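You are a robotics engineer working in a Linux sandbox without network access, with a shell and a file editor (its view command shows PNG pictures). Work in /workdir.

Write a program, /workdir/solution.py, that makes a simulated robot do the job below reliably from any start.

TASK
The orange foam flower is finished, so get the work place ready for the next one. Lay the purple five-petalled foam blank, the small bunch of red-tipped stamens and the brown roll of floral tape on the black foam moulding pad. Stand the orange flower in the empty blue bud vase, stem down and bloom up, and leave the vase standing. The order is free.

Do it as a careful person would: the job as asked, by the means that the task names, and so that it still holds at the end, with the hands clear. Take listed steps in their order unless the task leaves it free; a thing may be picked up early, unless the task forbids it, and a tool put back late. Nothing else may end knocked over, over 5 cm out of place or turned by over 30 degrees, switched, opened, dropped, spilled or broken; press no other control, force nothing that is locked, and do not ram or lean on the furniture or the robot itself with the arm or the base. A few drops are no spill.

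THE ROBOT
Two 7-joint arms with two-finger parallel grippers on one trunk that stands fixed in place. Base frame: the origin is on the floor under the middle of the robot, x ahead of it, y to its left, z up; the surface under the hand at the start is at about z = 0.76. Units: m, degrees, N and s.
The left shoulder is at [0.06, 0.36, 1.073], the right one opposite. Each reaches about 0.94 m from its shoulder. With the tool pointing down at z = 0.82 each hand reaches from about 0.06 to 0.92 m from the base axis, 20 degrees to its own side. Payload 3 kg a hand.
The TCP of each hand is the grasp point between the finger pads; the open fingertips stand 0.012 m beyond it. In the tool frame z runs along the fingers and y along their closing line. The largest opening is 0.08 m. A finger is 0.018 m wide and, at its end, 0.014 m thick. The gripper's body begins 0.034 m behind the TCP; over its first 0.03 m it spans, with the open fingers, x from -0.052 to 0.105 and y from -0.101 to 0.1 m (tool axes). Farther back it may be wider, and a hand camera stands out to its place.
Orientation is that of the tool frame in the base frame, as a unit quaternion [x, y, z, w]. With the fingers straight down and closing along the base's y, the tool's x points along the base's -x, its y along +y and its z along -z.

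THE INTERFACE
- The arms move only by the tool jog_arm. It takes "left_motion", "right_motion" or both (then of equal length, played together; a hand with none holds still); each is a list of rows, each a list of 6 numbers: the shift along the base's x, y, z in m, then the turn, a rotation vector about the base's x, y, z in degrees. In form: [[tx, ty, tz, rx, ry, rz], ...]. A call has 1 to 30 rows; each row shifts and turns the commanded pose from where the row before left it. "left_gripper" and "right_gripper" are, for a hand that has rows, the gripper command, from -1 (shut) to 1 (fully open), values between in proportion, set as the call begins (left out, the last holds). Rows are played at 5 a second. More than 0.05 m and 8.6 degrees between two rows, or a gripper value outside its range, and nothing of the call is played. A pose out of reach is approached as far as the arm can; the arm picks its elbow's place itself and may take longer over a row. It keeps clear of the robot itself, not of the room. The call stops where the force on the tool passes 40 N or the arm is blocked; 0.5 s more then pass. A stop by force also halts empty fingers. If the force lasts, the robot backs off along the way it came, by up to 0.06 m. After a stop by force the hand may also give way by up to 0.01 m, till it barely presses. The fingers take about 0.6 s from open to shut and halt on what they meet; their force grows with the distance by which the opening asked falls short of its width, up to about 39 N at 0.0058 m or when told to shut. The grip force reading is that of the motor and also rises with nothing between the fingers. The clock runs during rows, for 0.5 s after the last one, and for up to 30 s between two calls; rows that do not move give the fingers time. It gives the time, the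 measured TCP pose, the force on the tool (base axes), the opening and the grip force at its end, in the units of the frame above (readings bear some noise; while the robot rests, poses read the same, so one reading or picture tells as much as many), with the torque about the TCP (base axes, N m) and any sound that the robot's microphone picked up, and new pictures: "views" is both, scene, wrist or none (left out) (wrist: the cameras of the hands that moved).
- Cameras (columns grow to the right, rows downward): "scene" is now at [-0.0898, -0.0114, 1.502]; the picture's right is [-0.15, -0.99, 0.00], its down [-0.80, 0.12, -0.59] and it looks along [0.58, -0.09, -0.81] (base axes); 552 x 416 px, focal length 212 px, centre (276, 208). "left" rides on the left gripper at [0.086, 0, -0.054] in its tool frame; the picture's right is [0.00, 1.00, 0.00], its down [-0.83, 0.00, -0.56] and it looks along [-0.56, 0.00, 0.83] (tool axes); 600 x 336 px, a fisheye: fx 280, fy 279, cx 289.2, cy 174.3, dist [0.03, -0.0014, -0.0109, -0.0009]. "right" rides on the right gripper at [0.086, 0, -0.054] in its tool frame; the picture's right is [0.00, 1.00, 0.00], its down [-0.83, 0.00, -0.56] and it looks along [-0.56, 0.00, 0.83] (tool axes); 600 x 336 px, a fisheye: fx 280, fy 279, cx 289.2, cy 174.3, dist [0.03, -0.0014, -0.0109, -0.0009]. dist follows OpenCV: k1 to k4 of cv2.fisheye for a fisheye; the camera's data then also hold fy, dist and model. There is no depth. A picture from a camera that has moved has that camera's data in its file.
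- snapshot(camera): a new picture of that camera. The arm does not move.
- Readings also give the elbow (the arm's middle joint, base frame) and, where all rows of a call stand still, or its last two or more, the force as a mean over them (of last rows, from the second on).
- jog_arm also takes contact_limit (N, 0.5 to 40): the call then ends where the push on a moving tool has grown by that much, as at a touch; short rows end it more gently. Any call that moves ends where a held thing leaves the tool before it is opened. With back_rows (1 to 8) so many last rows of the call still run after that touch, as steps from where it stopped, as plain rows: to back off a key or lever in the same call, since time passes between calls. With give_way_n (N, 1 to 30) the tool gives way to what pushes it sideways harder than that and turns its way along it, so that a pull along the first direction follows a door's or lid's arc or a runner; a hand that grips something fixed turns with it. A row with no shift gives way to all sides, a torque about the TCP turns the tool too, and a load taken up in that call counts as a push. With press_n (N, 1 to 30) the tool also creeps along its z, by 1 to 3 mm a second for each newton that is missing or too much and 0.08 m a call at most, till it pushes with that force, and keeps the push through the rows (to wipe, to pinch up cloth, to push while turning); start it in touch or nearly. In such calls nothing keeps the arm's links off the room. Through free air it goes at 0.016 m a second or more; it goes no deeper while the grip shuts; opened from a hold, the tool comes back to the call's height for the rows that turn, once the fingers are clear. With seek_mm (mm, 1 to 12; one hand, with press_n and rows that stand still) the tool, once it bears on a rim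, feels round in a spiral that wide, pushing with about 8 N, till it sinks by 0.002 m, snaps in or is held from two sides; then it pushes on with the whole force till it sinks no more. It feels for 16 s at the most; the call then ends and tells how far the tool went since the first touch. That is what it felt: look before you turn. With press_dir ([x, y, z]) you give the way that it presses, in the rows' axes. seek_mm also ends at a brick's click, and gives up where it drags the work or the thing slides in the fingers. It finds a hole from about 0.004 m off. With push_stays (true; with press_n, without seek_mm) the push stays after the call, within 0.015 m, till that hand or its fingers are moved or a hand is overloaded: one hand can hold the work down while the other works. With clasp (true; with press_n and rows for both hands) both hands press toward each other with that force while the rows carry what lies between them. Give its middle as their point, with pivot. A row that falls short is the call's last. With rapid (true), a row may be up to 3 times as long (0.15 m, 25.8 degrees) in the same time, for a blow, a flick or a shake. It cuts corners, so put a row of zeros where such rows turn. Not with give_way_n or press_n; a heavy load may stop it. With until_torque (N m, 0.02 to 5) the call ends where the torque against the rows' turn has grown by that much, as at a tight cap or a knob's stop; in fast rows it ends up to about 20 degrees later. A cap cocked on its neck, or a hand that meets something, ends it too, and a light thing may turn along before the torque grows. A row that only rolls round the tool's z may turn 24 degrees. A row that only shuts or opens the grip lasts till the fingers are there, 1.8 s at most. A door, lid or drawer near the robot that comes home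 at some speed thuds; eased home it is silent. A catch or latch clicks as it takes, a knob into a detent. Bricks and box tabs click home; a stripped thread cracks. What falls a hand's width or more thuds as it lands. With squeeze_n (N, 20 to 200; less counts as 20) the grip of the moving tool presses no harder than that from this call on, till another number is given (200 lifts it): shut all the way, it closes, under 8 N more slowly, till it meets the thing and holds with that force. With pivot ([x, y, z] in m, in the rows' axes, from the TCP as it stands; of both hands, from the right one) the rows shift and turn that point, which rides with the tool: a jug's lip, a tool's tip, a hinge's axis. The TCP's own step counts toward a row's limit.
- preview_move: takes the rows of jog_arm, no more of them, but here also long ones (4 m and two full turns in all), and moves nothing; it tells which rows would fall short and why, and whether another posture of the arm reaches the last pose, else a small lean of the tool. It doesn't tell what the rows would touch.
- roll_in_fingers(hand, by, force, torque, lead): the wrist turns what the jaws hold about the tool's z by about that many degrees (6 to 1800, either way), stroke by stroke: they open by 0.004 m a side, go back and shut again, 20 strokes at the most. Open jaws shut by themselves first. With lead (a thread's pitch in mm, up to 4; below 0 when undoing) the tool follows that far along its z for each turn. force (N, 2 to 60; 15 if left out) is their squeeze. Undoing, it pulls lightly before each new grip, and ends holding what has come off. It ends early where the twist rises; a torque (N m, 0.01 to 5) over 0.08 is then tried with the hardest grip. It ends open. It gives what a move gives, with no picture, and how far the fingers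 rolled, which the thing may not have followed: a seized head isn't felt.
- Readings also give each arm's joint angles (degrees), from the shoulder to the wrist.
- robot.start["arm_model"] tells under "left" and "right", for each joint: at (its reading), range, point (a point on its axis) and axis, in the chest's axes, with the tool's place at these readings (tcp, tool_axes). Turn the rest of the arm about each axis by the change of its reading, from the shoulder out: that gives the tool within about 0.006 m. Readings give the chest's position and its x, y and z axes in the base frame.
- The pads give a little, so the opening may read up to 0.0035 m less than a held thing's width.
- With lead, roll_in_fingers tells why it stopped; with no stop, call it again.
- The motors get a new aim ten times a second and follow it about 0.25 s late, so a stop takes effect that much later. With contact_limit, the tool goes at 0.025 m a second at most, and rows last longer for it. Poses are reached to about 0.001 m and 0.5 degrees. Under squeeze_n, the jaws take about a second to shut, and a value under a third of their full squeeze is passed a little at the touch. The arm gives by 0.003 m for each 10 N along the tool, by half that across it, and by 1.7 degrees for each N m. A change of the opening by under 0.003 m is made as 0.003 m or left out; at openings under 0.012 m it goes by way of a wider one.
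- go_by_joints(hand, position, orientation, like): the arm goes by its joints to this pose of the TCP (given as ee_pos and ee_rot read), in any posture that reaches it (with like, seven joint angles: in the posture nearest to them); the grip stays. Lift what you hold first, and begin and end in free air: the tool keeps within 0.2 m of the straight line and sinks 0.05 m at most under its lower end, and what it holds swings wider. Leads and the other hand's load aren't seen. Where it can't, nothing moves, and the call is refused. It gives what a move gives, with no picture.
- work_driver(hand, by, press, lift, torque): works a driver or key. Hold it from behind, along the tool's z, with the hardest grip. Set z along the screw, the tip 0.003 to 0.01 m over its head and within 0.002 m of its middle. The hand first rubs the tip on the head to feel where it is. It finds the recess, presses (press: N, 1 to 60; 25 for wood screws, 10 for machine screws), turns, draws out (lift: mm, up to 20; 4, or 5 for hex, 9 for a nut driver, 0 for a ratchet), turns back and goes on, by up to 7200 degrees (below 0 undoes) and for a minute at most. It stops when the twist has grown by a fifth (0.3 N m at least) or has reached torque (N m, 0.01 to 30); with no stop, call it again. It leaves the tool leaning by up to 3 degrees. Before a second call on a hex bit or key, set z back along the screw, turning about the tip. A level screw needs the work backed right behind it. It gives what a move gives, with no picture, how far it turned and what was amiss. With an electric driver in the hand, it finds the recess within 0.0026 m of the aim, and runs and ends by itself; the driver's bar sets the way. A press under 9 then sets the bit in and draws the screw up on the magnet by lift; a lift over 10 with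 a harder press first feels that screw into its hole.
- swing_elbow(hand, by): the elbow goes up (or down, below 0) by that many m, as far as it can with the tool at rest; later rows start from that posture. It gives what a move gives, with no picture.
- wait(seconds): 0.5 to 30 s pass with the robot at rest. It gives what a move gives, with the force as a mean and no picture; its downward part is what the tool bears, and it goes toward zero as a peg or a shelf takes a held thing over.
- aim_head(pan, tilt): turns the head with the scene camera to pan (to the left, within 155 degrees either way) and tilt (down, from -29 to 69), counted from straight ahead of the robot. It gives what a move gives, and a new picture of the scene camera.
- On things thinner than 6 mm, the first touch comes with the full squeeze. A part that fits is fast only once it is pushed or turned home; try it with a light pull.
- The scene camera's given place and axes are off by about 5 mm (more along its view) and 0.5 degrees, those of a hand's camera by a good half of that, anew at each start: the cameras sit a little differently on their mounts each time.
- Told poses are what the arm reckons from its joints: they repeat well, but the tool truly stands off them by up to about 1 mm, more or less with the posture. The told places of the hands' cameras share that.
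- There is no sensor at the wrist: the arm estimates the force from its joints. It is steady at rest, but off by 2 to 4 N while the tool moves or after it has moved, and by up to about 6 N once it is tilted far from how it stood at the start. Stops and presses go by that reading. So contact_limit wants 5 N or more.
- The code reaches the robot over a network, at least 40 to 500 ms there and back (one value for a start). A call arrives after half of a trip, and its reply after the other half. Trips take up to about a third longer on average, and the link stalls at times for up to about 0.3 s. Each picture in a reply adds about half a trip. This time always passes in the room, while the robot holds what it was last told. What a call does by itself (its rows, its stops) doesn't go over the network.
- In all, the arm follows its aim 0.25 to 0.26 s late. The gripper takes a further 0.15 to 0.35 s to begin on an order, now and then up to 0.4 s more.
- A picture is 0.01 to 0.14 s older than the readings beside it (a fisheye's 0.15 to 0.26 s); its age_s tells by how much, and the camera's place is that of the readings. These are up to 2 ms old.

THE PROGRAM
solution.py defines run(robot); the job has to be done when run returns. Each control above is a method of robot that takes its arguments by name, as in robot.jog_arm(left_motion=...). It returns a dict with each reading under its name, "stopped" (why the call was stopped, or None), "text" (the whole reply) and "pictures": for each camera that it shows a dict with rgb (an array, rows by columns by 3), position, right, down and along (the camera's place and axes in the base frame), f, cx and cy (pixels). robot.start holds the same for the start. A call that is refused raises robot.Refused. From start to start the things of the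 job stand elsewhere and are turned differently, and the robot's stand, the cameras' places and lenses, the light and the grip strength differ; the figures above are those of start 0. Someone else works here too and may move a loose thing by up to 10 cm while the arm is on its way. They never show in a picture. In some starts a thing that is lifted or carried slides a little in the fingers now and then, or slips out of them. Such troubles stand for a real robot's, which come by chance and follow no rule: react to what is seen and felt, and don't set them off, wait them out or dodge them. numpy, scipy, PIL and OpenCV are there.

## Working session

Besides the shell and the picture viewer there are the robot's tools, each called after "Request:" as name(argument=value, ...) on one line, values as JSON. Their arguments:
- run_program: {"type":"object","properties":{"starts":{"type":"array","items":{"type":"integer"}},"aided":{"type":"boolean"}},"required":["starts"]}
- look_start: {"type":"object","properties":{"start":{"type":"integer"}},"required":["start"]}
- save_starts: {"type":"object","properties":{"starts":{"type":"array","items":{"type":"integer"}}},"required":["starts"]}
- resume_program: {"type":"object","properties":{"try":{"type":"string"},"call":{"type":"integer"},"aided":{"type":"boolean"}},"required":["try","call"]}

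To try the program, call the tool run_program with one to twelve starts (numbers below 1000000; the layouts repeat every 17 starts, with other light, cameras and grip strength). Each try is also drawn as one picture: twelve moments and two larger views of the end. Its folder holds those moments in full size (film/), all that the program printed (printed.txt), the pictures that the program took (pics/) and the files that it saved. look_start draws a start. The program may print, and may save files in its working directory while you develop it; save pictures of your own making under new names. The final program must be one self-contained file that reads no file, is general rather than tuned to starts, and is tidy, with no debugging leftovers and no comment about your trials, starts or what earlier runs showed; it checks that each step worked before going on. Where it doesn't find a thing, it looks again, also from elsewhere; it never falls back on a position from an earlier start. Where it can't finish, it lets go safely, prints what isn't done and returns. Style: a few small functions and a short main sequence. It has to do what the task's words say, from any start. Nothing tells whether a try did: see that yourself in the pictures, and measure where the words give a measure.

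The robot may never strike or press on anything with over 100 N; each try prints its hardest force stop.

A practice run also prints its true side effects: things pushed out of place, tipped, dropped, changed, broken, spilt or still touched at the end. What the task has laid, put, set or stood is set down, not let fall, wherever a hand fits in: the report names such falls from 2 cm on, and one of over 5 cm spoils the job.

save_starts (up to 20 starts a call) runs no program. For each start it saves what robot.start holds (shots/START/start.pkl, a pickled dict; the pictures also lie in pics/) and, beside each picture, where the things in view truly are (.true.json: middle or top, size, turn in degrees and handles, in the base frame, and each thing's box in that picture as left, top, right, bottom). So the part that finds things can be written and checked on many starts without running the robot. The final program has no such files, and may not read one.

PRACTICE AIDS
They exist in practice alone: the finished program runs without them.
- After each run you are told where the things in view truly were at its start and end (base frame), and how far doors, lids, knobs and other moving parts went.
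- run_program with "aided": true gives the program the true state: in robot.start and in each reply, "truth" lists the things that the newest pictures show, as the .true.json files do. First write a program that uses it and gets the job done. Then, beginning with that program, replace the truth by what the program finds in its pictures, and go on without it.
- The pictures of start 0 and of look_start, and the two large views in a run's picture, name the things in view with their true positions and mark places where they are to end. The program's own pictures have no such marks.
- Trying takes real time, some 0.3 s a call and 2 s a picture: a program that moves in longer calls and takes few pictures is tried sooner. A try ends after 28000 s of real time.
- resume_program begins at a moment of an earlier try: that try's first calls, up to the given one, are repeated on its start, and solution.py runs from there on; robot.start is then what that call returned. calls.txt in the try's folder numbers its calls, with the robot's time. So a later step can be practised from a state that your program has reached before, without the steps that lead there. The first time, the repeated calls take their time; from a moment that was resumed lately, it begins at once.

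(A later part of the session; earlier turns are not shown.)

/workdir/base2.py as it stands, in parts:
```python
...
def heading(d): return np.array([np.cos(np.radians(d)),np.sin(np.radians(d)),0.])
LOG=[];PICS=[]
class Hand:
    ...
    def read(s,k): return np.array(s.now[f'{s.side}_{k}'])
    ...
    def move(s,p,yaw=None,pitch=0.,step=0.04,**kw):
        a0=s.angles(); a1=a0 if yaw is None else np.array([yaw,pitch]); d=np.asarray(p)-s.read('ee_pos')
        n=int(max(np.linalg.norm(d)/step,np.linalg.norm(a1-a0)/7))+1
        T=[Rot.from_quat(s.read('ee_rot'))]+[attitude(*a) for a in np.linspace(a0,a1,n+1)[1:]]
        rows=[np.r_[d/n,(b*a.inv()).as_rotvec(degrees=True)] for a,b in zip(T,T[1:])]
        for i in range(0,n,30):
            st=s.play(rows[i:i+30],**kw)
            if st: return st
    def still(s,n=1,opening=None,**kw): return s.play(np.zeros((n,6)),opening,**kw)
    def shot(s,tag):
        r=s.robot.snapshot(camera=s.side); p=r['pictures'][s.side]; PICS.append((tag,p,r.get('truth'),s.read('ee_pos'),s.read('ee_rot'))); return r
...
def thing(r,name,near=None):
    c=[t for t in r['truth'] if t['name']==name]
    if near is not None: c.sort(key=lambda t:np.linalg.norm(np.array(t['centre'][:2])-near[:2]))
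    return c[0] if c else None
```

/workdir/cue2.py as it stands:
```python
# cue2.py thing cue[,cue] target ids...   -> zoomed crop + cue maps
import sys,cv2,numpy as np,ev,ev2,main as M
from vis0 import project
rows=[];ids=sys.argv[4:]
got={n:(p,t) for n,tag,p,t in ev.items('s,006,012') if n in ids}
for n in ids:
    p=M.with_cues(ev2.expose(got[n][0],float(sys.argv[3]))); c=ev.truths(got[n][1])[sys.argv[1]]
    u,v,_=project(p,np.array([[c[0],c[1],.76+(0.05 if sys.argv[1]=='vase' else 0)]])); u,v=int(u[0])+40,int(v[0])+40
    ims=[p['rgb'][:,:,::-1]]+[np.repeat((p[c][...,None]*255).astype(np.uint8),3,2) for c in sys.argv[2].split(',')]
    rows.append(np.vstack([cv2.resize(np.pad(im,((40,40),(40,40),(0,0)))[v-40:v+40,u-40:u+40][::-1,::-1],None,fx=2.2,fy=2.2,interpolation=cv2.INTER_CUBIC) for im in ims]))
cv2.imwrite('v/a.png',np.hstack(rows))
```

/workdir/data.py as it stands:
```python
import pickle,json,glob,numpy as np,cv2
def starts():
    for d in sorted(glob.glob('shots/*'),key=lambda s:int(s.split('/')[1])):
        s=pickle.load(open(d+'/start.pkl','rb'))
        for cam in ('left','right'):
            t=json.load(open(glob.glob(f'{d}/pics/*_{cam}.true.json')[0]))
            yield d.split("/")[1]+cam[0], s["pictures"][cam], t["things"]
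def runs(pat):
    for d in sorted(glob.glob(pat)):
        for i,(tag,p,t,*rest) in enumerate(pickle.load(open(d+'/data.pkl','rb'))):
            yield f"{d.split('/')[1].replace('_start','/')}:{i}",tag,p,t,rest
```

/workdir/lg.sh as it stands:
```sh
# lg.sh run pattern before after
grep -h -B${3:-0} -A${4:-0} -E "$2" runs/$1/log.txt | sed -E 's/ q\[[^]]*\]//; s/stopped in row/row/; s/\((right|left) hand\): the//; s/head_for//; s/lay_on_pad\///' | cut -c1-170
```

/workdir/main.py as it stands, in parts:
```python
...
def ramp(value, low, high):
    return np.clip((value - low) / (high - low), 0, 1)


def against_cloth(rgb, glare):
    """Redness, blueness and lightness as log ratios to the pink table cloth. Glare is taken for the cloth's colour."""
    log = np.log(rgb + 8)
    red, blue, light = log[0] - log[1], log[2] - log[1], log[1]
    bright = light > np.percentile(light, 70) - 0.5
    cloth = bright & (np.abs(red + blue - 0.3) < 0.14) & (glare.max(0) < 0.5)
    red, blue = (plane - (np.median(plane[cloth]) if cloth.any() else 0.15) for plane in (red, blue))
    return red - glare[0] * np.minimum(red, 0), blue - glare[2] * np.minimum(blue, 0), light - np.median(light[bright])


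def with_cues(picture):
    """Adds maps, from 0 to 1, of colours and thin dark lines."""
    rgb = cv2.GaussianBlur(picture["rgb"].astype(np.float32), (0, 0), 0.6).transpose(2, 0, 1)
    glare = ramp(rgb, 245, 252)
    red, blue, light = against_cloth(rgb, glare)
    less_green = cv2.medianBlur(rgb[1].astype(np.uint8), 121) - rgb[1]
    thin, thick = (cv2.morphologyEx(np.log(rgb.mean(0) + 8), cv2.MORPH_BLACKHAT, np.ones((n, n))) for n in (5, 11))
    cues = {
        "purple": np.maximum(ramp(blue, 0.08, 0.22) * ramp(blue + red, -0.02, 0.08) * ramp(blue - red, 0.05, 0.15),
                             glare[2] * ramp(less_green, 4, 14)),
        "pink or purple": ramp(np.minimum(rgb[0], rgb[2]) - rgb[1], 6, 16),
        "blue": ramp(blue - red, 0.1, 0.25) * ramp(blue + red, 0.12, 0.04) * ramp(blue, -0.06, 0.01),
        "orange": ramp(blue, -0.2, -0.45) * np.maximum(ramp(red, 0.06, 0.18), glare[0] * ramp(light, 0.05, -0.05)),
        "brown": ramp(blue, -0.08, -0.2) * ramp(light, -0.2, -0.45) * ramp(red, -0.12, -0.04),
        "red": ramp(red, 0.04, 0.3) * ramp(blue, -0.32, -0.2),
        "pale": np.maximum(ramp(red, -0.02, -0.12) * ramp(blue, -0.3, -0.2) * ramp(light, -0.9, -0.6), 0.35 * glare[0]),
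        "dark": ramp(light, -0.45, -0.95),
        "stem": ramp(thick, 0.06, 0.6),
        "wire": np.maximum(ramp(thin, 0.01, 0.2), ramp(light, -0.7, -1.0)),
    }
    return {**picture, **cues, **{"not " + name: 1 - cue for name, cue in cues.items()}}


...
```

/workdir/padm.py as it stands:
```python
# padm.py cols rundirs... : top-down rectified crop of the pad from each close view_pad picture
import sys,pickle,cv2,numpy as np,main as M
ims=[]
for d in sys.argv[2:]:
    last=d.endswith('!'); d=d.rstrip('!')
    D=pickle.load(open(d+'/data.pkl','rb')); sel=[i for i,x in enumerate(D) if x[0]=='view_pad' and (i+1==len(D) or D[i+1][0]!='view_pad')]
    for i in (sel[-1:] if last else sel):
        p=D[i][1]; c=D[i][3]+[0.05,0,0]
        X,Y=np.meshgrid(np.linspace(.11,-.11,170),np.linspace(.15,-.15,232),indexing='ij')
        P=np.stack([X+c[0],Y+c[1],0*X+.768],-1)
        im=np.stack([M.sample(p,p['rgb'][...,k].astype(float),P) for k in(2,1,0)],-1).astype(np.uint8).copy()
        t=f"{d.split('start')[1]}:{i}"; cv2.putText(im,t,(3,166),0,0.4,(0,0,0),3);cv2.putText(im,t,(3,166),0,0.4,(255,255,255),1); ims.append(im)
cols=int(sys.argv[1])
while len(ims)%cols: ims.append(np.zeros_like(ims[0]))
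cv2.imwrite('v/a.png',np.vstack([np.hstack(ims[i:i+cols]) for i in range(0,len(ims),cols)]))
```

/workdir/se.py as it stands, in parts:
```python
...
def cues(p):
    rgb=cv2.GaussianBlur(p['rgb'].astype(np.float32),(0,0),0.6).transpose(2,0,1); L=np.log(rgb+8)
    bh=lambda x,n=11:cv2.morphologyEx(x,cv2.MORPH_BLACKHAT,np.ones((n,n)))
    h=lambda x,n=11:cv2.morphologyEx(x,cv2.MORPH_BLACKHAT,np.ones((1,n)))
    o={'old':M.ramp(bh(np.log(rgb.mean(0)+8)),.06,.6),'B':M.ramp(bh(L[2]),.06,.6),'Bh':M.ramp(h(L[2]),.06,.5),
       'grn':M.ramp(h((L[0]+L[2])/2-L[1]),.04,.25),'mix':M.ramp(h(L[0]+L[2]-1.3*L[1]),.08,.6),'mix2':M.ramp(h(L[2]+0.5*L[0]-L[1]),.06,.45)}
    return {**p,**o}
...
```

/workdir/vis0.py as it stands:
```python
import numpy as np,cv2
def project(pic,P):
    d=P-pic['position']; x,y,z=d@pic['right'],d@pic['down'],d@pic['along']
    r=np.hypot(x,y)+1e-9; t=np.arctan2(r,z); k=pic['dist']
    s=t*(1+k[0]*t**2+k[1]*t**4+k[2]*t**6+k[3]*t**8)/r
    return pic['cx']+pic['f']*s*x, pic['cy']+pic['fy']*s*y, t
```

```bash
cd /workdir && cat exp.py; grep -n "^def \|^class \|    def " base2.py
```

```text
def run(robot):
    try: go(robot)
    finally:
        open('log.txt','w').write('\n'.join(LOG)+'\n'); pickle.dump(PICS,open('data.pkl','wb'))
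def go(robot):
    L,R=Hand(robot,'left'),Hand(robot,'right'); s0=robot.start
    pad=np.array(thing(s0,'moulding pad')['centre']); k=int(round((pad[0]-0.657)/0.05))
    V={0:[(0.020,0.007),(0.024,0.009),(0.018,0.0045),(0.026,0.011)],1:[(0.024,0.009),(0.018,0.0045),(0.022,0.006),(0.02,0.008)],2:[(0.018,0.005),(0.020,0.007),(0.016,0.004),(0.022,0.008)]}[k]
    for (o,sh),off,H in zip(V,([-0.207,-0.097,0],[-0.074,-0.152,0],[0.004,0.413,0],[0.004,0.487,0]),(R,R,L,L)):
        c=pad+off
        H.move(H.read('ee_pos')*[1,1,0]+[0,0,1.03]); H.move([c[0]-0.03,c[1],1.03],0,opening=o); H.move([c[0],c[1],0.86]); b=thing(H.shot('before'),'foam flower blank',c); c=np.array(b['centre'])
        H.move([c[0],c[1],0.79]); H.move([c[0],c[1],0.765],contact_limit=5,step=0.003); z=H.read('ee_pos')[2]
        H.still(2,press_n=6); H.still(5,sh,press_n=6); H.move([c[0],c[1],0.815],step=0.02); H.play([[-.03,0,0,0,0,0]]*2+[[.03,0,0,0,0,0]]*2)
        b=thing(H.shot('held'),'foam flower blank',c)
        LOG.append(f"{(o,sh)} z{z} o{H.read('opening')} {H.read('finger_force')} held z{b['centre'][2]} top{b['top_z']} low{min(x[2] for x in b['corners']+b['own_corners'])} open{b['lies_open']}")
        if b['centre'][2]>0.778: H.move([c[0],c[1],z+0.011],step=0.01)
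        H.still(4,0.04); H.move([c[0],c[1],0.84],step=0.02); H.still(10); b=thing(H.shot('after'),'foam flower blank',c)
        LOG[-1]+=f" -> d{np.array(b['centre'])-c} ridge{b['top_z']-c[2]:.3f} open{b['lies_open']}"
5:def attitude(yaw,pitch=0.):
7:def heading(d): return np.array([np.cos(np.radians(d)),np.sin(np.radians(d)),0.])
9:class Hand:
10:    def __init__(s,robot,side): s.robot,s.side,s.now=robot,side,robot.start
11:    def read(s,k): return np.array(s.now[f'{s.side}_{k}'])
12:    def angles(s):
16:    def play(s,rows,opening=None,**kw):
21:    def move(s,p,yaw=None,pitch=0.,step=0.04,**kw):
29:    def still(s,n=1,opening=None,**kw): return s.play(np.zeros((n,6)),opening,**kw)
30:    def shot(s,tag):
32:    def log(s,tag):
35:def fk(model,q):
42:def thing(r,name,near=None):
```

```bash
cd /workdir && cat runs/011*/log.txt | cut -c1-130; sed -n '/^def go/,$p' runs/011_start7/solution.py; sed -n 30,48p base2.py; python3 cue2.py stamens red 0 012/24:7 012/32:7 012/19:22 >/dev/null 2>&1
```

```text
0.026 0.022 away z0.7725 0.7726 Fz-0.1 o0.0264 20.2 up 0.8 tilt 2 rel -0.023 -> d[0.001 0.001] z0.763 dyaw 0.0 tilt 2
0.023 0.022 away z0.7725 0.7725 Fz0.3 o0.0267 20.5 up 0.801 tilt 4 rel -0.023 -> d[ 0.    -0.001] z0.763 dyaw 0.0 tilt 2
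0.018 0.022 away z0.7725 0.7724 Fz-0.5 o0.0261 36.0 up 0.8 tilt 4 rel -0.024 -> d[-0.001 -0.001] z0.763 dyaw -1.0 tilt 2
0.026 0.028 away z0.7723 0.7722 Fz0.2 o0.0267 20.3 up 0.8 tilt 1 rel -0.027 -> d[0.    0.001] z0.763 dyaw 0.0 tilt 2
0.023 0.028 away z0.7725 0.7725 Fz0.0 o0.0264 24.5 up 0.801 tilt 0 rel -0.029 -> d[-0.002  0.   ] z0.763 dyaw 0.0 tilt 2
0.018 0.028 away z0.7724 0.7724 Fz0.5 o0.0257 35.3 up 0.801 tilt 2 rel -0.028 -> d[0. 0.] z0.763 dyaw 0.0 tilt 2
STOP stopped in row 3 (right hand): the held thing left the tool; the commanded pose is now the measured one
0.026 0.022 away z0.7725 0.7725 Fz0.6 o0.0257 38.7 up 0.8 tilt 3 rel -0.021 -> d[-0.001  0.   ] z0.763 dyaw 0.0 tilt 2
0.023 0.022 away z0.7725 0.7727 Fz0.4 o0.0264 20.0 up 0.8 tilt 7 rel -0.022 -> d[ 0.001 -0.001] z0.763 dyaw 0.0 tilt 2
0.018 0.022 away z0.7724 0.7727 Fz0.7 o0.0257 40.4 up 0.8 tilt 0 rel -0.023 -> d[0.001 0.   ] z0.763 dyaw 0.0 tilt 2
0.026 0.028 away z0.7725 0.7728 Fz0.3 o0.0267 20.4 up 0.8 tilt 8 rel -0.029 -> d[-0.001  0.001] z0.763 dyaw 0.0 tilt 2
0.023 0.028 away z0.7724 0.7725 Fz-0.9 o0.0264 23.9 up 0.801 tilt 3 rel -0.028 -> d[-0.001 -0.001] z0.763 dyaw 0.0 tilt 2
0.018 0.028 away z0.7725 0.7725 Fz0.2 o0.0261 35.8 up 0.8 tilt 4 rel -0.028 -> d[-0.001  0.   ] z0.763 dyaw 0.0 tilt 2
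0.026 0.022 away z0.7723 0.7724 Fz0.1 o0.0264 20.5 up 0.8 tilt 2 rel -0.022 -> d[-0.001  0.   ] z0.763 dyaw 0.0 tilt 2
0.023 0.022 away z0.7725 0.7724 Fz1.5 o0.0264 20.3 up 0.8 tilt 3 rel -0.022 -> d[-0.001  0.   ] z0.763 dyaw 0.0 tilt 2
0.018 0.022 away z0.7727 0.7727 Fz-0.2 o0.0257 40.1 up 0.8 tilt 3 rel -0.021 -> d[-0.001  0.001] z0.763 dyaw 0.0 tilt 2
0.026 0.028 away z0.7728 0.7727 Fz0.4 o0.0267 20.4 up 0.8 tilt 7 rel -0.029 -> d[0. 0.] z0.763 dyaw 0.0 tilt 2
0.023 0.028 away z0.7724 0.7725 Fz-0.1 o0.0267 20.7 up 0.8 tilt 4 rel -0.029 -> d[-0.001  0.   ] z0.763 dyaw 0.0 tilt 2
0.018 0.028 away z0.7724 0.7724 Fz-0.6 o0.0261 35.0 up 0.8 tilt 4 rel -0.028 -> d[0.001 0.   ] z0.763 dyaw 0.0 tilt 2
STOP stopped in row 1 (right hand): the force on the tool passed its limit at 40 N (the readings are from after the stop); the com
0.026 0.022 away z0.7724 0.7724 Fz14.7 o0.0337 0.1 up 0.763 tilt 2 rel -0.028
0.023 0.022 away z0.7726 0.7725 Fz-0.1 o0.0264 24.2 up 0.8 tilt 1 rel -0.022 -> d[-0.001 -0.001] z0.763 dyaw 0.0 tilt 2
0.018 0.022 away z0.7726 0.7727 Fz0.4 o0.0261 36.0 up 0.8 tilt 2 rel -0.023 -> d[0.    0.001] z0.763 dyaw 0.0 tilt 2
0.026 0.028 away z0.7729 0.7727 Fz-0.5 o0.0267 20.4 up 0.799 tilt 2 rel -0.027 -> d[ 0.001 -0.001] z0.763 dyaw 0.0 tilt 2
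0.023 0.028 away z0.7725 0.7727 Fz0.9 o0.0264 20.8 up 0.8 tilt 5 rel -0.028 -> d[-0.001 -0.001] z0.763 dyaw 0.0 tilt 2
0.018 0.028 away z0.7726 0.7726 Fz0.2 o0.0257 40.4 up 0.8 tilt 5 rel -0.029 -> d[ 0.001 -0.001] z0.763 dyaw 0.0 tilt 2
0.026 0.022 toward z0.7721 0.7721 Fz0.7 o0.0266 17.9 up 0.801 tilt 6 rel -0.023 -> d[0. 0.] z0.763 dyaw 0.0 tilt 2
0.023 0.022 toward z0.7724 0.7724 Fz1.4 o0.0266 18.0 up 0.801 tilt 4 rel -0.022 -> d[-0.001  0.   ] z0.763 dyaw 0.0 tilt 2
0.018 0.022 toward z0.7723 0.7723 Fz2.4 o0.0262 31.8 up 0.8 tilt 2 rel -0.022 -> d[0.    0.001] z0.763 dyaw 0.0 tilt 2
0.026 0.028 toward z0.7723 0.7724 Fz1.3 o0.0269 17.7 up 0.8 tilt 2 rel -0.028 -> d[0.001 0.   ] z0.763 dyaw -1.0 tilt 2
0.023 0.028 toward z0.7725 0.7725 Fz-0.2 o0.0266 17.8 up 0.8 tilt 3 rel -0.028 -> d[0. 0.] z0.763 dyaw 0.0 tilt 2
0.018 0.028 toward z0.7724 0.7725 Fz2.2 o0.0262 31.2 up 0.8 tilt 1 rel -0.028 -> d[-0.001  0.001] z0.763 dyaw 1.0 tilt 2
0.026 0.022 toward z0.7721 0.7721 Fz0.7 o0.0266 17.6 up 0.801 tilt 1 rel -0.021 -> d[-0.001  0.   ] z0.763 dyaw 0.0 tilt 2
0.023 0.022 toward z0.7722 0.7722 Fz2.1 o0.0266 18.6 up 0.801 tilt 2 rel -0.022 -> d[0. 0.] z0.763 dyaw 0.0 tilt 2
0.018 0.022 toward z0.7721 0.7724 Fz1.4 o0.0262 32.2 up 0.8 tilt 1 rel -0.022 -> d[0.001 0.   ] z0.763 dyaw 0.0 tilt 2
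0.026 0.028 toward z0.7724 0.7725 Fz1.3 o0.0266 18.0 up 0.801 tilt 6 rel -0.028 -> d[ 0.    -0.001] z0.763 dyaw 0.0 tilt 2
0.023 0.028 toward z0.7723 0.7724 Fz0.8 o0.0266 18.4 up 0.801 tilt 5 rel -0.028 -> d[ 0.    -0.001] z0.763 dyaw 0.0 tilt 2
0.018 0.028 toward z0.7724 0.7724 Fz2.4 o0.0262 32.0 up 0.801 tilt 4 rel -0.028 -> d[0. 0.] z0.763 dyaw 0.0 tilt 2
0.026 0.022 toward z0.7722 0.7722 Fz2.0 o0.0266 18.3 up 0.801 tilt 1 rel -0.022 -> d[0. 0.] z0.763 dyaw 1.0 tilt 2
STOP stopped in row 2 (right hand): the held thing left the tool; the commanded pose is now the measured one
0.023 0.022 toward z0.7721 0.7721 Fz-0.8 o0.0217 0.0 up 0.763 tilt 2 rel -0.019
0.018 0.022 toward z0.7722 0.7723 Fz1.0 o0.0262 31.3 up 0.801 tilt 1 rel -0.023 -> d[-0.001  0.001] z0.763 dyaw 0.0 tilt 2
0.026 0.028 toward z0.7721 0.7722 Fz0.2 o0.0266 17.8 up 0.801 tilt 2 rel -0.028 -> d[-0.001  0.   ] z0.763 dyaw 0.0 tilt 2
0.023 0.028 toward z0.7722 0.7722 Fz0.7 o0.0266 18.6 up 0.801 tilt 1 rel -0.027 -> d[ 0.    -0.001] z0.763 dyaw 0.0 tilt 2
0.018 0.028 toward z0.7723 0.7724 Fz2.5 o0.0262 31.1 up 0.801 tilt 1 rel -0.029 -> d[-0.001 -0.001] z0.763 dyaw 0.0 tilt 2
STOP stopped in row 1 (right hand): the held thing left the tool; the commanded pose is now the measured one
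0.026 0.022 toward z0.7721 0.7723 Fz0.3 o0.0248 1.9 up 0.763 tilt 2 rel -0.010
0.023 0.022 away z0.7723 0.7723 Fz1.5 o0.0266 18.1 up 0.801 tilt 1 rel -0.022 -> d[0. 0.] z0.763 dyaw 0.0 tilt 2
0.018 0.022 away z0.7723 0.7723 Fz0.9 o0.0262 31.8 up 0.801 tilt 4 rel -0.022 -> d[0.001 0.   ] z0.763 dyaw 0.0 tilt 2
0.026 0.028 away z0.7723 0.7723 Fz3.1 o0.0266 18.4 up 0.8 tilt 4 rel -0.028 -> d[-0.001  0.   ] z0.763 dyaw 0.0 tilt 2
0.023 0.028 away z0.7725 0.7725 Fz4.1 o0.0266 18.3 up 0.8 tilt 1 rel -0.029 -> d[0.001 0.001] z0.763 dyaw 0.0 tilt 2
0.018 0.028 away z0.7722 0.7723 Fz1.3 o0.0262 31.6 up 0.801 tilt 7 rel -0.029 -> d[ 0.    -0.001] z0.763 dyaw 0.0 tilt 2
def go(robot):
    R=Hand(robot,'right'); s0=robot.start
    pad=np.array(thing(s0,'moulding pad')['centre'])
    R.move(R.read('ee_pos')*[1,1,0]+[0,0,1.06]); 
    R.now=robot.go_by_joints(hand='right',position=[0.45,-0.3,1.0],orientation=[0,1,0,0],like=[8,-25,0,145,0,60,8])
    s=thing(R.shot('survey'),'stamen bunch',pad-[.3,.2,0])
    if s is None or s['centre'][0]>pad[0]:
        R.move([0.45,-0.1,1.0],0); s=thing(R.shot('survey'),'stamen bunch',pad-[.3,.2,0])
    home=pad+[-0.23,-0.27,0]; rng=np.random.default_rng(int(abs(s['yaw'])))
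    V=[(o,m) for o in (0.022,0.028) for m in ('0.026','0.023','0.018')]*4
    for off,mode in V:
        c=np.array(s['centre']); a=s['yaw']+90; p=c+off*heading(a)+rng.uniform(-.002,.002)*heading(a+90)
        yaw=(a+85)%180-85+rng.uniform(-3,3); away=np.cos(np.radians(yaw-a))>0
        pitch=0 if mode!='lean' else (-12 if away else 12)
        p=p-0.012*attitude(yaw,pitch).apply([0,0,1])*[1,1,0]
        R.move([p[0],p[1],0.80],yaw,pitch,opening=0.042); R.move([p[0],p[1],0.779]); st=R.move([p[0],p[1],0.765],contact_limit=5,step=0.003); z=R.read('ee_pos')[2]
        if mode=='back': R.move(R.read('ee_pos')+[0,0,0.0006]); z=R.read('ee_pos')[2]
        R.still(3,float(mode))
        z2=R.read('ee_pos')[2]; F=R.read('force')
        R.move([p[0],p[1],0.81],step=0.02); R.move([home[0],home[1],0.81],0,pitch); r=R.shot('held'); s=thing(r,'stamen bunch',home)
        if s is None or s['centre'][0]>pad[0]:
            R.move([home[0],home[1]+0.05,1.0],0); s=thing(R.shot('survey'),'stamen bunch',home)
        rel=(np.array(s['centre'])-R.read('ee_pos'))
        LOG.append(f"{mode} {off:.3f} {'away' if away else 'toward'} z{z} {z2} Fz{F[2]} o{R.read('opening')} {R.read('finger_force')} up {s['centre'][2]} tilt {s['tilt']} rel {rel[0]*(1 if away else -1):.3f}")
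        if s['centre'][2]>0.78:
            c=np.array(s['centre']); y=s['yaw']
            R.move([home[0],home[1],0.785]); R.move([home[0],home[1],z+0.002],step=0.01); R.still(3,0.038); R.move([home[0],home[1],0.81]); r=R.shot('after'); s=thing(r,'stamen bunch',c)
            LOG[-1]+=f" -> d{(np.array(s['centre'])-c)[:2]} z{s['centre'][2]} dyaw {(s['yaw']-y+180)%360-180} tilt {s['tilt']}"
            for k in ('shake','snap','drag'):
                if s['centre'][2]<0.78: break
                R.move([home[0],home[1],0.78],step=0.01)
                if k=='shake': R.play([[0,.004,0,0,0,0],[0,-.008,0,0,0,0],[0,.008,0,0,0,0],[0,-.004,0,0,0,0]],0.04)
                if k=='snap': R.still(1,0); R.still(1,0.03)
                if k=='drag': R.move([home[0],home[1],0.765],contact_limit=5,step=0.003); R.move(R.read('ee_pos')+[0.01,0,0],step=0.005)
                R.move([home[0],home[1],0.81]); s=thing(R.shot('after'),'stamen bunch',c); LOG[-1]+=f" STUCK {k}:{s['centre'][2]}"
            R.move([home[0],home[1],0.81],0,0)
    def shot(s,tag):
        r=s.robot.snapshot(camera=s.side); p=r['pictures'][s.side]; PICS.append((tag,p,r.get('truth'),s.read('ee_pos'),s.read('ee_rot'))); return r
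    def log(s,tag):
        r=s.now;h=s.side
        LOG.append(f"{tag} t{r['time_s']} {r[h+'_ee_pos']} a{s.angles().round(1)} F{r[h+'_force']} o{r[h+'_opening']} {r[h+'_finger_force']} q{r[h+'_joint angles']} elbow{r[h+'_elbow']} wristz {fk(s.robot.start['arm_model'][h],r[h+'_joint angles'])[4][2]:.3f}")
def fk(model,q):
    pts=[np.array(p) for p in model['point']]+[np.array(model['tcp'])]; ax=[np.array(a) for a in model['axis']]
    for i in range(7):
        R=Rot.from_rotvec(ax[i]/np.linalg.norm(ax[i])*np.radians(q[i]-model['at'][i]))
        for j in range(i+1,8): pts[j]=pts[i]+R.apply(pts[j]-pts[i])
        for j in range(i+1,7): ax[j]=R.apply(ax[j])
    return np.array(pts)+[0,0,1.073]
def thing(r,name,near=None):
    c=[t for t in r['truth'] if t['name']==name]
    if near is not None: c.sort(key=lambda t:np.linalg.norm(np.array(t['centre'][:2])-near[:2]))
    return c[0] if c else None
```

```bash
cd /workdir && for s in 59 48 43 44 52 62; do sh lg.sh 017_start$s "PIC.*lay_on_pad" 0 1 | grep "   pad" | head -3 | tr '\n' ' '; echo; done
cat > exp.py <<'E'
def run(robot):
    try: go(robot)
    finally:
        open('log.txt','w').write('\n'.join(LOG)+'\n')
def go(robot):
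    R=Hand(robot,'right'); s0=robot.start
    pad=np.array(thing(s0,'moulding pad')['centre'])
    R.move(R.read('ee_pos')*[1,1,0]+[0,0,1.06]); 
    R.now=robot.go_by_joints(hand='right',position=[0.45,-0.3,1.0],orientation=[0,1,0,0],like=[8,-25,0,145,0,60,8])
    s=thing(R.shot('survey'),'stamen bunch',pad-[.3,.2,0])
    if s is None or s['centre'][0]>pad[0]:
        R.move([0.45,-0.1,1.0],0); s=thing(R.shot('survey'),'stamen bunch',pad-[.3,.2,0])
    home=pad+[-0.23,-0.27,0]
    for i in range(7):
        c=np.array(s['centre']); a=s['yaw']+90; p=c+0.027*heading(a)
        yaw=(a+85)%180-85
        R.move([p[0],p[1],0.81],yaw,0,opening=0.043); R.move([p[0],p[1],0.777]); R.move([p[0],p[1],0.769],contact_limit=5,step=0.0012); z=R.read('ee_pos')[2]
        R.still(5,0.022); o=R.read('opening'); t0=R.now['time_s']; st=None; os=[]
        for q in ([p[0],p[1],0.81],home+[0,0.08,0],home+[-0.05,-0.08,0],home):
            st=R.move([q[0],q[1],0.81],None if q[0]==p[0] else 0,step=0.02 if q[0]==p[0] else 0.04); os.append(float(R.read('opening')))
            if R.read('opening')<0.024: break
        LOG.append(f"{i} z{z} o{o} {os} dt{R.now['time_s']-t0:.1f}")
        here=R.read('ee_pos')
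        if R.read('opening')>=0.024:
            s=thing(R.shot('held'),'stamen bunch',here); LOG[-1]+=f" rel{(np.array(s['centre'])-here).round(4)} tilt{s['tilt']}"
            R.move([home[0],home[1],0.785]); R.move([home[0],home[1],z+0.002],step=0.01)
        R.still(3,0.038); R.move([here[0],here[1],0.9]); s=thing(R.shot('after'),'stamen bunch',here)
E
cat base2.py exp.py > solution.py
```

```text
   pad [0.7464, -0.1, 5.4] 0.75    pad [0.7533, -0.0979, 8.8] 0.68    pad [0.7478, -0.1157, 4.75] 0.75 
   pad [0.6949, -0.0573, 6.25] 0.81    pad [0.7121, -0.0524, 6.3] 0.77    pad [0.7099, -0.0543, 6.925] 0.78 
   pad [0.7429, -0.1054, 5.375] 0.86    pad [0.7467, -0.1041, 5.675] 0.86    pad [0.7562, -0.1049, 5.4] 0.84 
   pad [0.7545, -0.0513, 4.7] 0.87    pad [0.7587, -0.0499, 5.25] 0.85    pad [0.7565, -0.0491, 5.475] 0.89 
   pad [0.7489, -0.0549, 4.925] 0.81    pad [0.7517, -0.0541, 2.375] 0.83    pad [0.7621, -0.0547, 8.1] 0.76 
   pad [0.7957, -0.1516, 4.5083] 0.85    pad [0.7994, -0.1516, 5.375] 0.84    pad [0.8087, -0.1522, 6.2875] 0.81 
```

Request:
run_program(starts=[44,52], aided=true)

```text
start 44: the program ran to its end; ended at 155 s after 89 calls; force stops 0; side effects: none; picture: runs/018_start44/film.png
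truly, at the start (base frame, m): floral tape roll middle [0.427, -0.078, 0.766], turned -31.0 degrees; moulding pad middle [0.757, -0.053, 0.766]; foam flower blank middle [0.55, -0.15, 0.76], its own corners [[0.526, -0.169, 0.76], [0.56, -0.178, 0.76], [0.58, -0.145, 0.76], [0.551, -0.121, 0.76]], 100% lying open; stamen bunch middle [0.572, -0.348, 0.763], turned 128.0 degrees; foam flower middle [0.578, 0.123, 0.775], turned -90.0 degrees; blue bud vase top [0.769, 0.1, 0.768], turned 107.0 degrees; foam leaf middle [0.686, 0.31, 0.764], its own corners [[0.675, 0.333, 0.764], [0.671, 0.292, 0.764], [0.692, 0.287, 0.764], [0.705, 0.327, 0.764]], 100% lying open; foam flower blank middle [0.683, -0.205, 0.763], its own corners [[0.652, -0.206, 0.763], [0.674, -0.233, 0.763], [0.71, -0.219, 0.763], [0.702, -0.183, 0.763]], 100% lying open; blank tray middle [0.725, 0.36, 0.767], turned -90.0 degrees; foam leaf middle [0.685, 0.412, 0.764], its own corners [[0.667, 0.43, 0.764], [0.677, 0.39, 0.764], [0.698, 0.392, 0.764], [0.697, 0.434, 0.764]], 100% lying open; foam flower blank middle [0.761, 0.36, 0.764], its own corners [[0.731, 0.356, 0.764], [0.756, 0.331, 0.764], [0.789, 0.349, 0.764], [0.777, 0.384, 0.764]], 100% lying open; bud vase middle [0.769, 0.1, 0.812], turned 107.0 degrees; foam flower blank middle [0.761, 0.434, 0.764], its own corners [[0.733, 0.446, 0.764], [0.741, 0.412, 0.764], [0.78, 0.41, 0.764], [0.787, 0.446, 0.764]], 100% lying open; foam flower blank middle [0.741, -0.01, 0.769], its own corners [[0.714, 0.002, 0.769], [0.722, -0.032, 0.769], [0.76, -0.034, 0.769], [0.768, 0.002, 0.769]], 100% lying open; iron middle [0.886, -0.286, 0.858], turned -63.0 degrees; cutting mat middle [0.825, -0.1, 0.761], turned -90.0 degrees
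truly, at the end (base frame, m): floral tape roll middle [0.427, -0.078, 0.766], turned -31.0 degrees; moulding pad middle [0.757, -0.053, 0.766]; foam flower blank middle [0.55, -0.15, 0.76], its own corners [[0.526, -0.169, 0.76], [0.56, -0.178, 0.76], [0.58, -0.145, 0.76], [0.551, -0.121, 0.76]], 100% lying open; stamen bunch middle [0.494, -0.347, 0.763], turned 28.0 degrees; foam flower middle [0.578, 0.123, 0.775], turned -90.0 degrees; blue bud vase top [0.769, 0.1, 0.768], turned 107.0 degrees; foam leaf middle [0.686, 0.31, 0.764], its own corners [[0.675, 0.333, 0.764], [0.671, 0.292, 0.764], [0.692, 0.287, 0.764], [0.705, 0.327, 0.764]], 100% lying open; sponge middle [0.705, -0.485, 0.776]; foam flower blank middle [0.683, -0.205, 0.763], its own corners [[0.652, -0.206, 0.763], [0.674, -0.233, 0.763], [0.71, -0.219, 0.763], [0.702, -0.183, 0.763]], 100% lying open; art brush middle [0.645, -0.57, 0.765], turned -88.0 degrees; blank tray middle [0.725, 0.36, 0.767], turned -90.0 degrees; foam leaf middle [0.685, 0.412, 0.764], its own corners [[0.667, 0.43, 0.764], [0.677, 0.39, 0.764], [0.698, 0.392, 0.764], [0.697, 0.434, 0.764]], 100% lying open; foam flower blank middle [0.761, 0.36, 0.764], its own corners [[0.731, 0.356, 0.764], [0.756, 0.331, 0.764], [0.789, 0.349, 0.764], [0.777, 0.384, 0.764]], 100% lying open; bud vase middle [0.769, 0.1, 0.812], turned 107.0 degrees; foam flower blank middle [0.761, 0.434, 0.764], its own corners [[0.733, 0.446, 0.764], [0.741, 0.412, 0.764], [0.78, 0.41, 0.764], [0.787, 0.446, 0.764]], 100% lying open; index card middle [0.705, -0.625, 0.761], turned -93.0 degrees
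truly, parts that move: iron heat dial turns from 0 (shut) to 270 (open) degrees: 0 at the start, 0 to 0 on the way, 0 at the end

start 52: the program ran to its end; ended at 120 s after 87 calls; force stops 0; side effects: none; picture: runs/018_start52/film.png
truly, at the start (base frame, m): floral tape roll middle [0.414, -0.097, 0.766], turned 2.0 degrees; moulding pad middle [0.757, -0.053, 0.766]; foam flower blank middle [0.55, -0.15, 0.76], its own corners [[0.526, -0.169, 0.76], [0.56, -0.178, 0.76], [0.58, -0.145, 0.76], [0.551, -0.121, 0.76]], 100% lying open; stamen bunch middle [0.579, -0.005, 0.763], turned -137.0 degrees; foam flower middle [0.578, 0.123, 0.775], turned -90.0 degrees; blue bud vase top [0.716, 0.134, 0.768], turned -19.0 degrees; iron middle [0.886, -0.286, 0.858], turned -63.0 degrees; foam flower blank middle [0.683, -0.205, 0.763], its own corners [[0.652, -0.206, 0.763], [0.674, -0.233, 0.763], [0.71, -0.219, 0.763], [0.702, -0.183, 0.763]], 100% lying open; foam leaf middle [0.686, 0.31, 0.764], its own corners [[0.675, 0.333, 0.764], [0.671, 0.292, 0.764], [0.692, 0.287, 0.764], [0.705, 0.327, 0.764]], 100% lying open; foam leaf middle [0.685, 0.412, 0.764], its own corners [[0.667, 0.43, 0.764], [0.677, 0.39, 0.764], [0.698, 0.392, 0.764], [0.697, 0.434, 0.764]], 100% lying open; blank tray middle [0.725, 0.36, 0.767], turned -90.0 degrees; cutting mat middle [0.825, -0.1, 0.761], turned -90.0 degrees; foam flower blank middle [0.761, 0.36, 0.764], its own corners [[0.731, 0.356, 0.764], [0.756, 0.331, 0.764], [0.789, 0.349, 0.764], [0.777, 0.384, 0.764]], 100% lying open; foam flower blank middle [0.741, -0.01, 0.769], its own corners [[0.714, 0.002, 0.769], [0.722, -0.032, 0.769], [0.76, -0.034, 0.769], [0.768, 0.002,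 0.769]], 100% lying open; foam flower blank middle [0.761, 0.434, 0.764], its own corners [[0.733, 0.446, 0.764], [0.741, 0.412, 0.764], [0.78, 0.41, 0.764], [0.787, 0.446, 0.764]], 100% lying open; bud vase middle [0.716, 0.134, 0.812], turned -19.0 degrees
truly, at the end (base frame, m): floral tape roll middle [0.414, -0.097, 0.766], turned 2.0 degrees; moulding pad middle [0.757, -0.053, 0.766]; foam flower blank middle [0.55, -0.15, 0.76], its own corners [[0.526, -0.169, 0.76], [0.56, -0.178, 0.76], [0.58, -0.145, 0.76], [0.551, -0.121, 0.76]], 100% lying open; stamen bunch middle [0.499, -0.324, 0.763], turned -90.0 degrees; foam flower middle [0.578, 0.123, 0.775], turned -90.0 degrees; blue bud vase top [0.716, 0.134, 0.768], turned -19.0 degrees; foam flower blank middle [0.683, -0.205, 0.763], its own corners [[0.652, -0.206, 0.763], [0.674, -0.233, 0.763], [0.71, -0.219, 0.763], [0.702, -0.183, 0.763]], 100% lying open; sponge middle [0.705, -0.485, 0.776]; art brush middle [0.645, -0.57, 0.765], turned -88.0 degrees; foam leaf middle [0.686, 0.31, 0.764], its own corners [[0.675, 0.333, 0.764], [0.671, 0.292, 0.764], [0.692, 0.287, 0.764], [0.705, 0.327, 0.764]], 100% lying open; foam leaf middle [0.685, 0.412, 0.764], its own corners [[0.667, 0.43, 0.764], [0.677, 0.39, 0.764], [0.698, 0.392, 0.764], [0.697, 0.434, 0.764]], 100% lying open; iron middle [0.886, -0.286, 0.858], turned -63.0 degrees; blank tray middle [0.725, 0.36, 0.767], turned -90.0 degrees; iron heat dial middle [0.877, -0.268, 0.846], turned to 0.0 degrees (shut 0.0, open 270.0); foam flower blank middle [0.761, 0.36, 0.764], its own corners [[0.731, 0.356, 0.764], [0.756, 0.331, 0.764], [0.789, 0.349, 0.764], [0.777, 0.384, 0.764]], 100% lying open; foam flower blank middle [0.761, 0.434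, 0.764], its own corners [[0.733, 0.446, 0.764], [0.741, 0.412, 0.764], [0.78, 0.41, 0.764], [0.787, 0.446, 0.764]], 100% lying open
truly, parts that move: iron heat dial turns from 0 (shut) to 270 (open) degrees: 0 at the start, 0 to 0 on the way, 0 at the end
```

```bash
cd /workdir && cat runs/018*/log.txt | cut -c1-140
```

```text
0 z0.7721 o0.0266 [0.0266, 0.0266, 0.0266, 0.0266] dt9.1 rel[ 0.0268  0.0001 -0.0095] tilt3
1 z0.7724 o0.0266 [0.0266, 0.0266, 0.0266, 0.0266] dt7.4 rel[ 0.0278  0.0002 -0.0092] tilt5
STOP stopped in row 3 (right hand): the held thing left the tool; the commanded pose is now the measured one
2 z0.7723 o0.0266 [0.0266, 0.0266, 0.0266, 0.022] dt6.5
STOP stopped in row 4 (right hand): the held thing left the tool; the commanded pose is now the measured one
3 z0.7723 o0.0266 [0.0266, 0.022] dt3.0
4 z0.7722 o0.0266 [0.0266, 0.0266, 0.0266, 0.0266] dt9.1 rel[-0.0265  0.0005 -0.0094] tilt3
5 z0.7722 o0.0266 [0.0266, 0.0266, 0.0266, 0.0266] dt7.2 rel[-0.0279 -0.0004 -0.0094] tilt4
STOP stopped in row 4 (right hand): the held thing left the tool; the commanded pose is now the measured one
6 z0.7721 o0.0266 [0.0266, 0.0266, 0.0218] dt4.6
0 z0.7721 o0.0266 [0.0266, 0.0266, 0.0266, 0.0266] dt6.6 rel[-0.0283 -0.0007 -0.009 ] tilt2
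STOP stopped in row 5 (right hand): the held thing left the tool; the commanded pose is now the measured one
1 z0.772 o0.0266 [0.0266, 0.0266, 0.0217] dt4.0
STOP stopped in row 4 (right hand): the held thing left the tool; the commanded pose is now the measured one
2 z0.7723 o0.0266 [0.0266, 0.0218] dt2.7
3 z0.7722 o0.0266 [0.0266, 0.0266, 0.0266, 0.0266] dt5.9 rel[-0.026   0.0002 -0.0089] tilt3
STOP stopped in row 3 (right hand): the held thing left the tool; the commanded pose is now the measured one
4 z0.7722 o0.0266 [0.0266, 0.0216] dt2.1
5 z0.7722 o0.0266 [0.0266, 0.0266, 0.0266, 0.0266] dt7.5 rel[-0.0265  0.0012 -0.0088] tilt3
6 z0.7721 o0.0266 [0.0266, 0.0266, 0.0266, 0.0266] dt5.2 rel[-0.0278 -0.0004 -0.0098] tilt2
```

```bash
cd /workdir && for s in 59 48 43 44 62; do sh lg.sh 017_start$s "blank on the pad" 0 3 | grep -E "stamens|tape|standing" | awk '{printf "%s %s; ", substr($1,1,4), $NF}'; echo; done;  sh lg.sh 017_start59 "blank on the pad" 0 1 | grep stamens; python3 padm.py 5 runs/017_start59
```

```text
stam 0.39; tape 0.47; stan 0.57; stam 0.56; tape 0.48; stan 0.57; stam 0.53; tape 0.90; stan 0.57; stam 0.98; tape 0.90; stan 0.56; stam 0.96; tape 0.90; stan 0.79; 
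stam 0.39; tape 0.47; stan 0.49; stam 0.54; tape 0.46; stan 0.48; stam 0.98; tape 0.48; stan 0.49; stam 0.99; tape 0.94; stan 0.49; stam 0.97; tape 0.95; stan 0.84; 
stam 0.43; tape 0.47; stan 0.48; stam 0.52; tape 0.48; stan 0.49; stam 0.51; tape 0.47; stan 0.49; stam 0.99; tape 0.48; stan 0.49; stam 0.98; tape 0.86; stan 0.50; stam 0.98; tape 0.86; stan 0.48; stam 0.97; tape 0.87; stan 0.85; 
stam 0.48; tape 0.43; stan 0.63; stam 0.49; tape 0.47; stan 0.62; stam 0.45; tape 0.47; stan 0.62; stam 0.48; tape 0.48; stan 0.64; stam 0.50; tape 0.91; stan 0.63; stam 0.49; tape 0.92; stan 0.95; stam 0.52; tape 0.90; stan 0.95; stam 0.98; tape 0.91; stan 0.94; 
stam 0.43; tape 0.41; stan 0.39; stam 0.42; tape 0.42; stan 0.39; stam 0.98; tape 0.42; stan 0.39; stam 0.99; tape 0.89; stan 0.39; stam 0.99; tape 0.91; stan 0.38; stam 0.99; tape 0.90; stan 0.84; 
   stamens [0.8446, -0.0828, -101.8875] 0.39
   stamens [0.7535, -0.1165, -175.4821] 0.56
   stamens [0.7205, -0.1006, -52.85] 0.53
   stamens [0.776, -0.1727, -171.7125] 0.98
   stamens [0.776, -0.1705, -168.6062] 0.96
```

View /workdir/v/a.png

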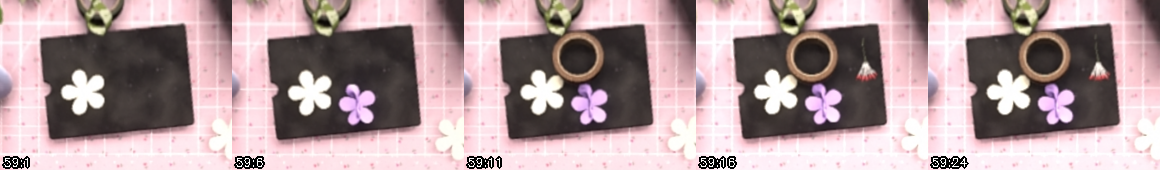

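```bash
cd /workdir && python3 - <<'E'
s=open('main.py').read()
def rep(a,b):
    global s
    assert s.count(a)==1,a
    s=s.replace(a,b)
rep('''    thin, thick = (cv2.morphologyEx(np.log(rgb.mean(0) + 8), cv2.MORPH_BLACKHAT, np.ones((n, n))) for n in (5, 11))
''','''    log = np.log(rgb + 8)
    thin = cv2.morphologyEx(log.mean(0), cv2.MORPH_BLACKHAT, np.ones((5, 5)))
    olive = cv2.morphologyEx(0.5 * log[0] - log[1] + log[2], cv2.MORPH_BLACKHAT, np.ones((11, 11)))
''')
rep('"stem": ramp(thick, 0.06, 0.6)','"stem": ramp(olive, 0.06, 0.45)')
open('main.py','w').write(s)
E
sed -i "s/'mix2':M.ramp(h(L\[2\]+0.5\*L\[0\]-L\[1\]),.06,.45)/'mix2':M.ramp(bh(L[2]+0.5*L[0]-L[1]),.06,.45)/" se.py; python3 se.py | tail -1; python3 ev2.py s,006,012,017 flower,stamens 0
cat > sf.py <<'E'
import glob,pickle,numpy as np,cv2,main as M
np.set_printoptions(precision=2,suppress=True,linewidth=220)
ims=[]
for d in sorted(glob.glob('runs/012*')+glob.glob('runs/017*')):
    D=pickle.load(open(d+'/data.pkl','rb')); sel=[i for i,x in enumerate(D) if x[0]=='view_pad' and (i+1==len(D) or D[i+1][0]!='view_pad')]
    for i in (sel[0],sel[-1]):
        p=M.with_cues(D[i][1]); im=p['rgb'][::-1,::-1,::-1][:220,:260]; c=np.repeat((p['orange'][::-1,::-1,None][:220,:260]*255).astype(np.uint8),3,2)
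        ims.append(cv2.resize(np.vstack([im,c]),None,fx=.62,fy=.62,interpolation=cv2.INTER_AREA))
cv2.imwrite('v/a.png',np.vstack([np.hstack(ims[0::2]),np.hstack(ims[1::2])]))
E
python3 sf.py
```

```text
mix2 score [0.49 0.51 0.78] second [0.35 0.55] ratio min 1.39 dev from mix [0.35 0.42] range [-4.31 -2.34] [ 7.02 10.  ]
flower n 62 score min/p10/med [0.87 0.91 0.95] err mean [-0.28 -0.28 -0.66] sd [2.54 2.62 0.39] max [7.98 6.82 1.55]
  low: [('75l', 0.87), ('64l', 0.89), ('47l', 0.9), ('017/62:11', 0.91)]  missed: 0 []
  false: [('017/52:16', 0.66, [0.66, 0.09, 104.85]), ('017/52:25', 0.66, [0.64, 0.12, -137.98]), ('017/44:17', 0.62, [0.64, 0.12, -135.0]), ('66l', 0.57, [0.82, 0.29, -116.52])]
stamens n 91 score min/p10/med [0.65 0.75 0.86] err mean [-1.46 -0.35 -1.82] sd [ 2.1   2.44 26.32] max [  6.72  12.56 177.77]
  low: [('62r', 0.65), ('012/19:13', 0.69), ('017/43:2', 0.7), ('017/43:7', 0.7)]  missed: 5 [('017/43:9', 0.76), ('017/43:11', 0.72), ('017/43:12', 0.69), ('017/59:2', 0.71), ('017/59:7', 0.7)]
  false: [('017/43:9', 0.76, [0.59, -0.2, 125.64]), ('017/43:11', 0.72, [0.59, -0.2, 127.6]), ('017/59:2', 0.71, [0.37, -0.26, 9.99]), ('017/59:7', 0.7, [0.37, -0.26, 4.05])]
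```

View /workdir/v/a.png

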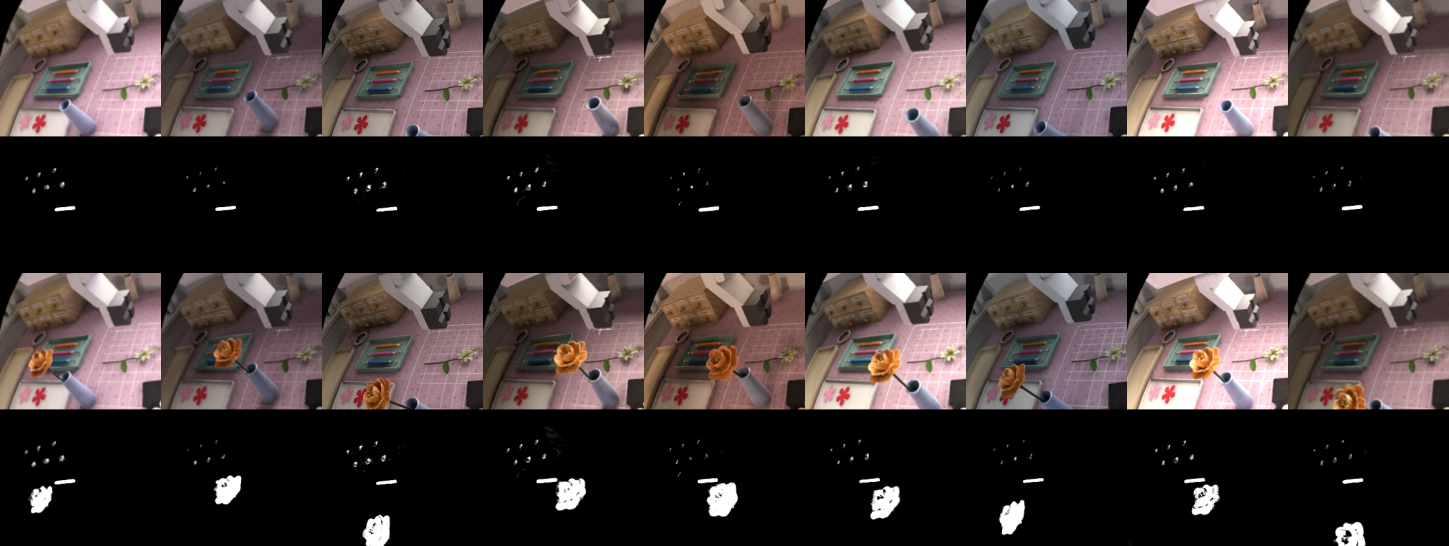

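```bash
cd /workdir && sh lg.sh 017_start43 "PIC (9|11|12|13|14) " 0 1 | cut -c1-100; sh lg.sh 017_start59 "PIC (2|7|12|13) " 0 1| cut -c1-100; sed -i "s/ev.items('s,006,012')/ev.items('s,006,012,017')/" cue2.py; python3 cue2.py stamens red,pale,wire 0 017/43:11 017/43:12 017/43:13 017/59:2 017/59:7 017/59:12 017/59:13 017/48:8
```

```text
PIC 9 view_pad
   pad [0.7543, -0.1041, 5.49] 0.95
--
PIC 11 find
   stamens [0.588, -0.2017, 126.9804] 0.71
--
PIC 12 hover_over
   stamens [0.5873, -0.1994, 124.875] 0.84
--
PIC 13 lay_on_pad
   pad [0.7467, -0.1041, 5.675] 0.86
--
PIC 14 view_pad
   pad [0.7535, -0.104, 5.3625] 0.95
PIC 2 find
   purple blank [0.5472, -0.1996, 8.82] 0.95
--
PIC 7 find
   tape roll [0.4388, -0.0322, 0.0] 0.89
--
PIC 12 find
   stamens [0.4125, -0.2638, 164.3233] 0.81
--
PIC 13 hover_over
   stamens [0.411, -0.2638, 163.425] 0.77Traceback (most recent call last):
  File "/workdir/cue2.py", line 7, in <module>
    p=M.with_cues(ev2.expose(got[n][0],float(sys.argv[3]))); c=ev.truths(got[n][1])[sys.argv[1]]
                                                               ~~~~~~~~~~~~~~~~~~~~^^^^^^^^^^^^^
KeyError: 'stamens'
```

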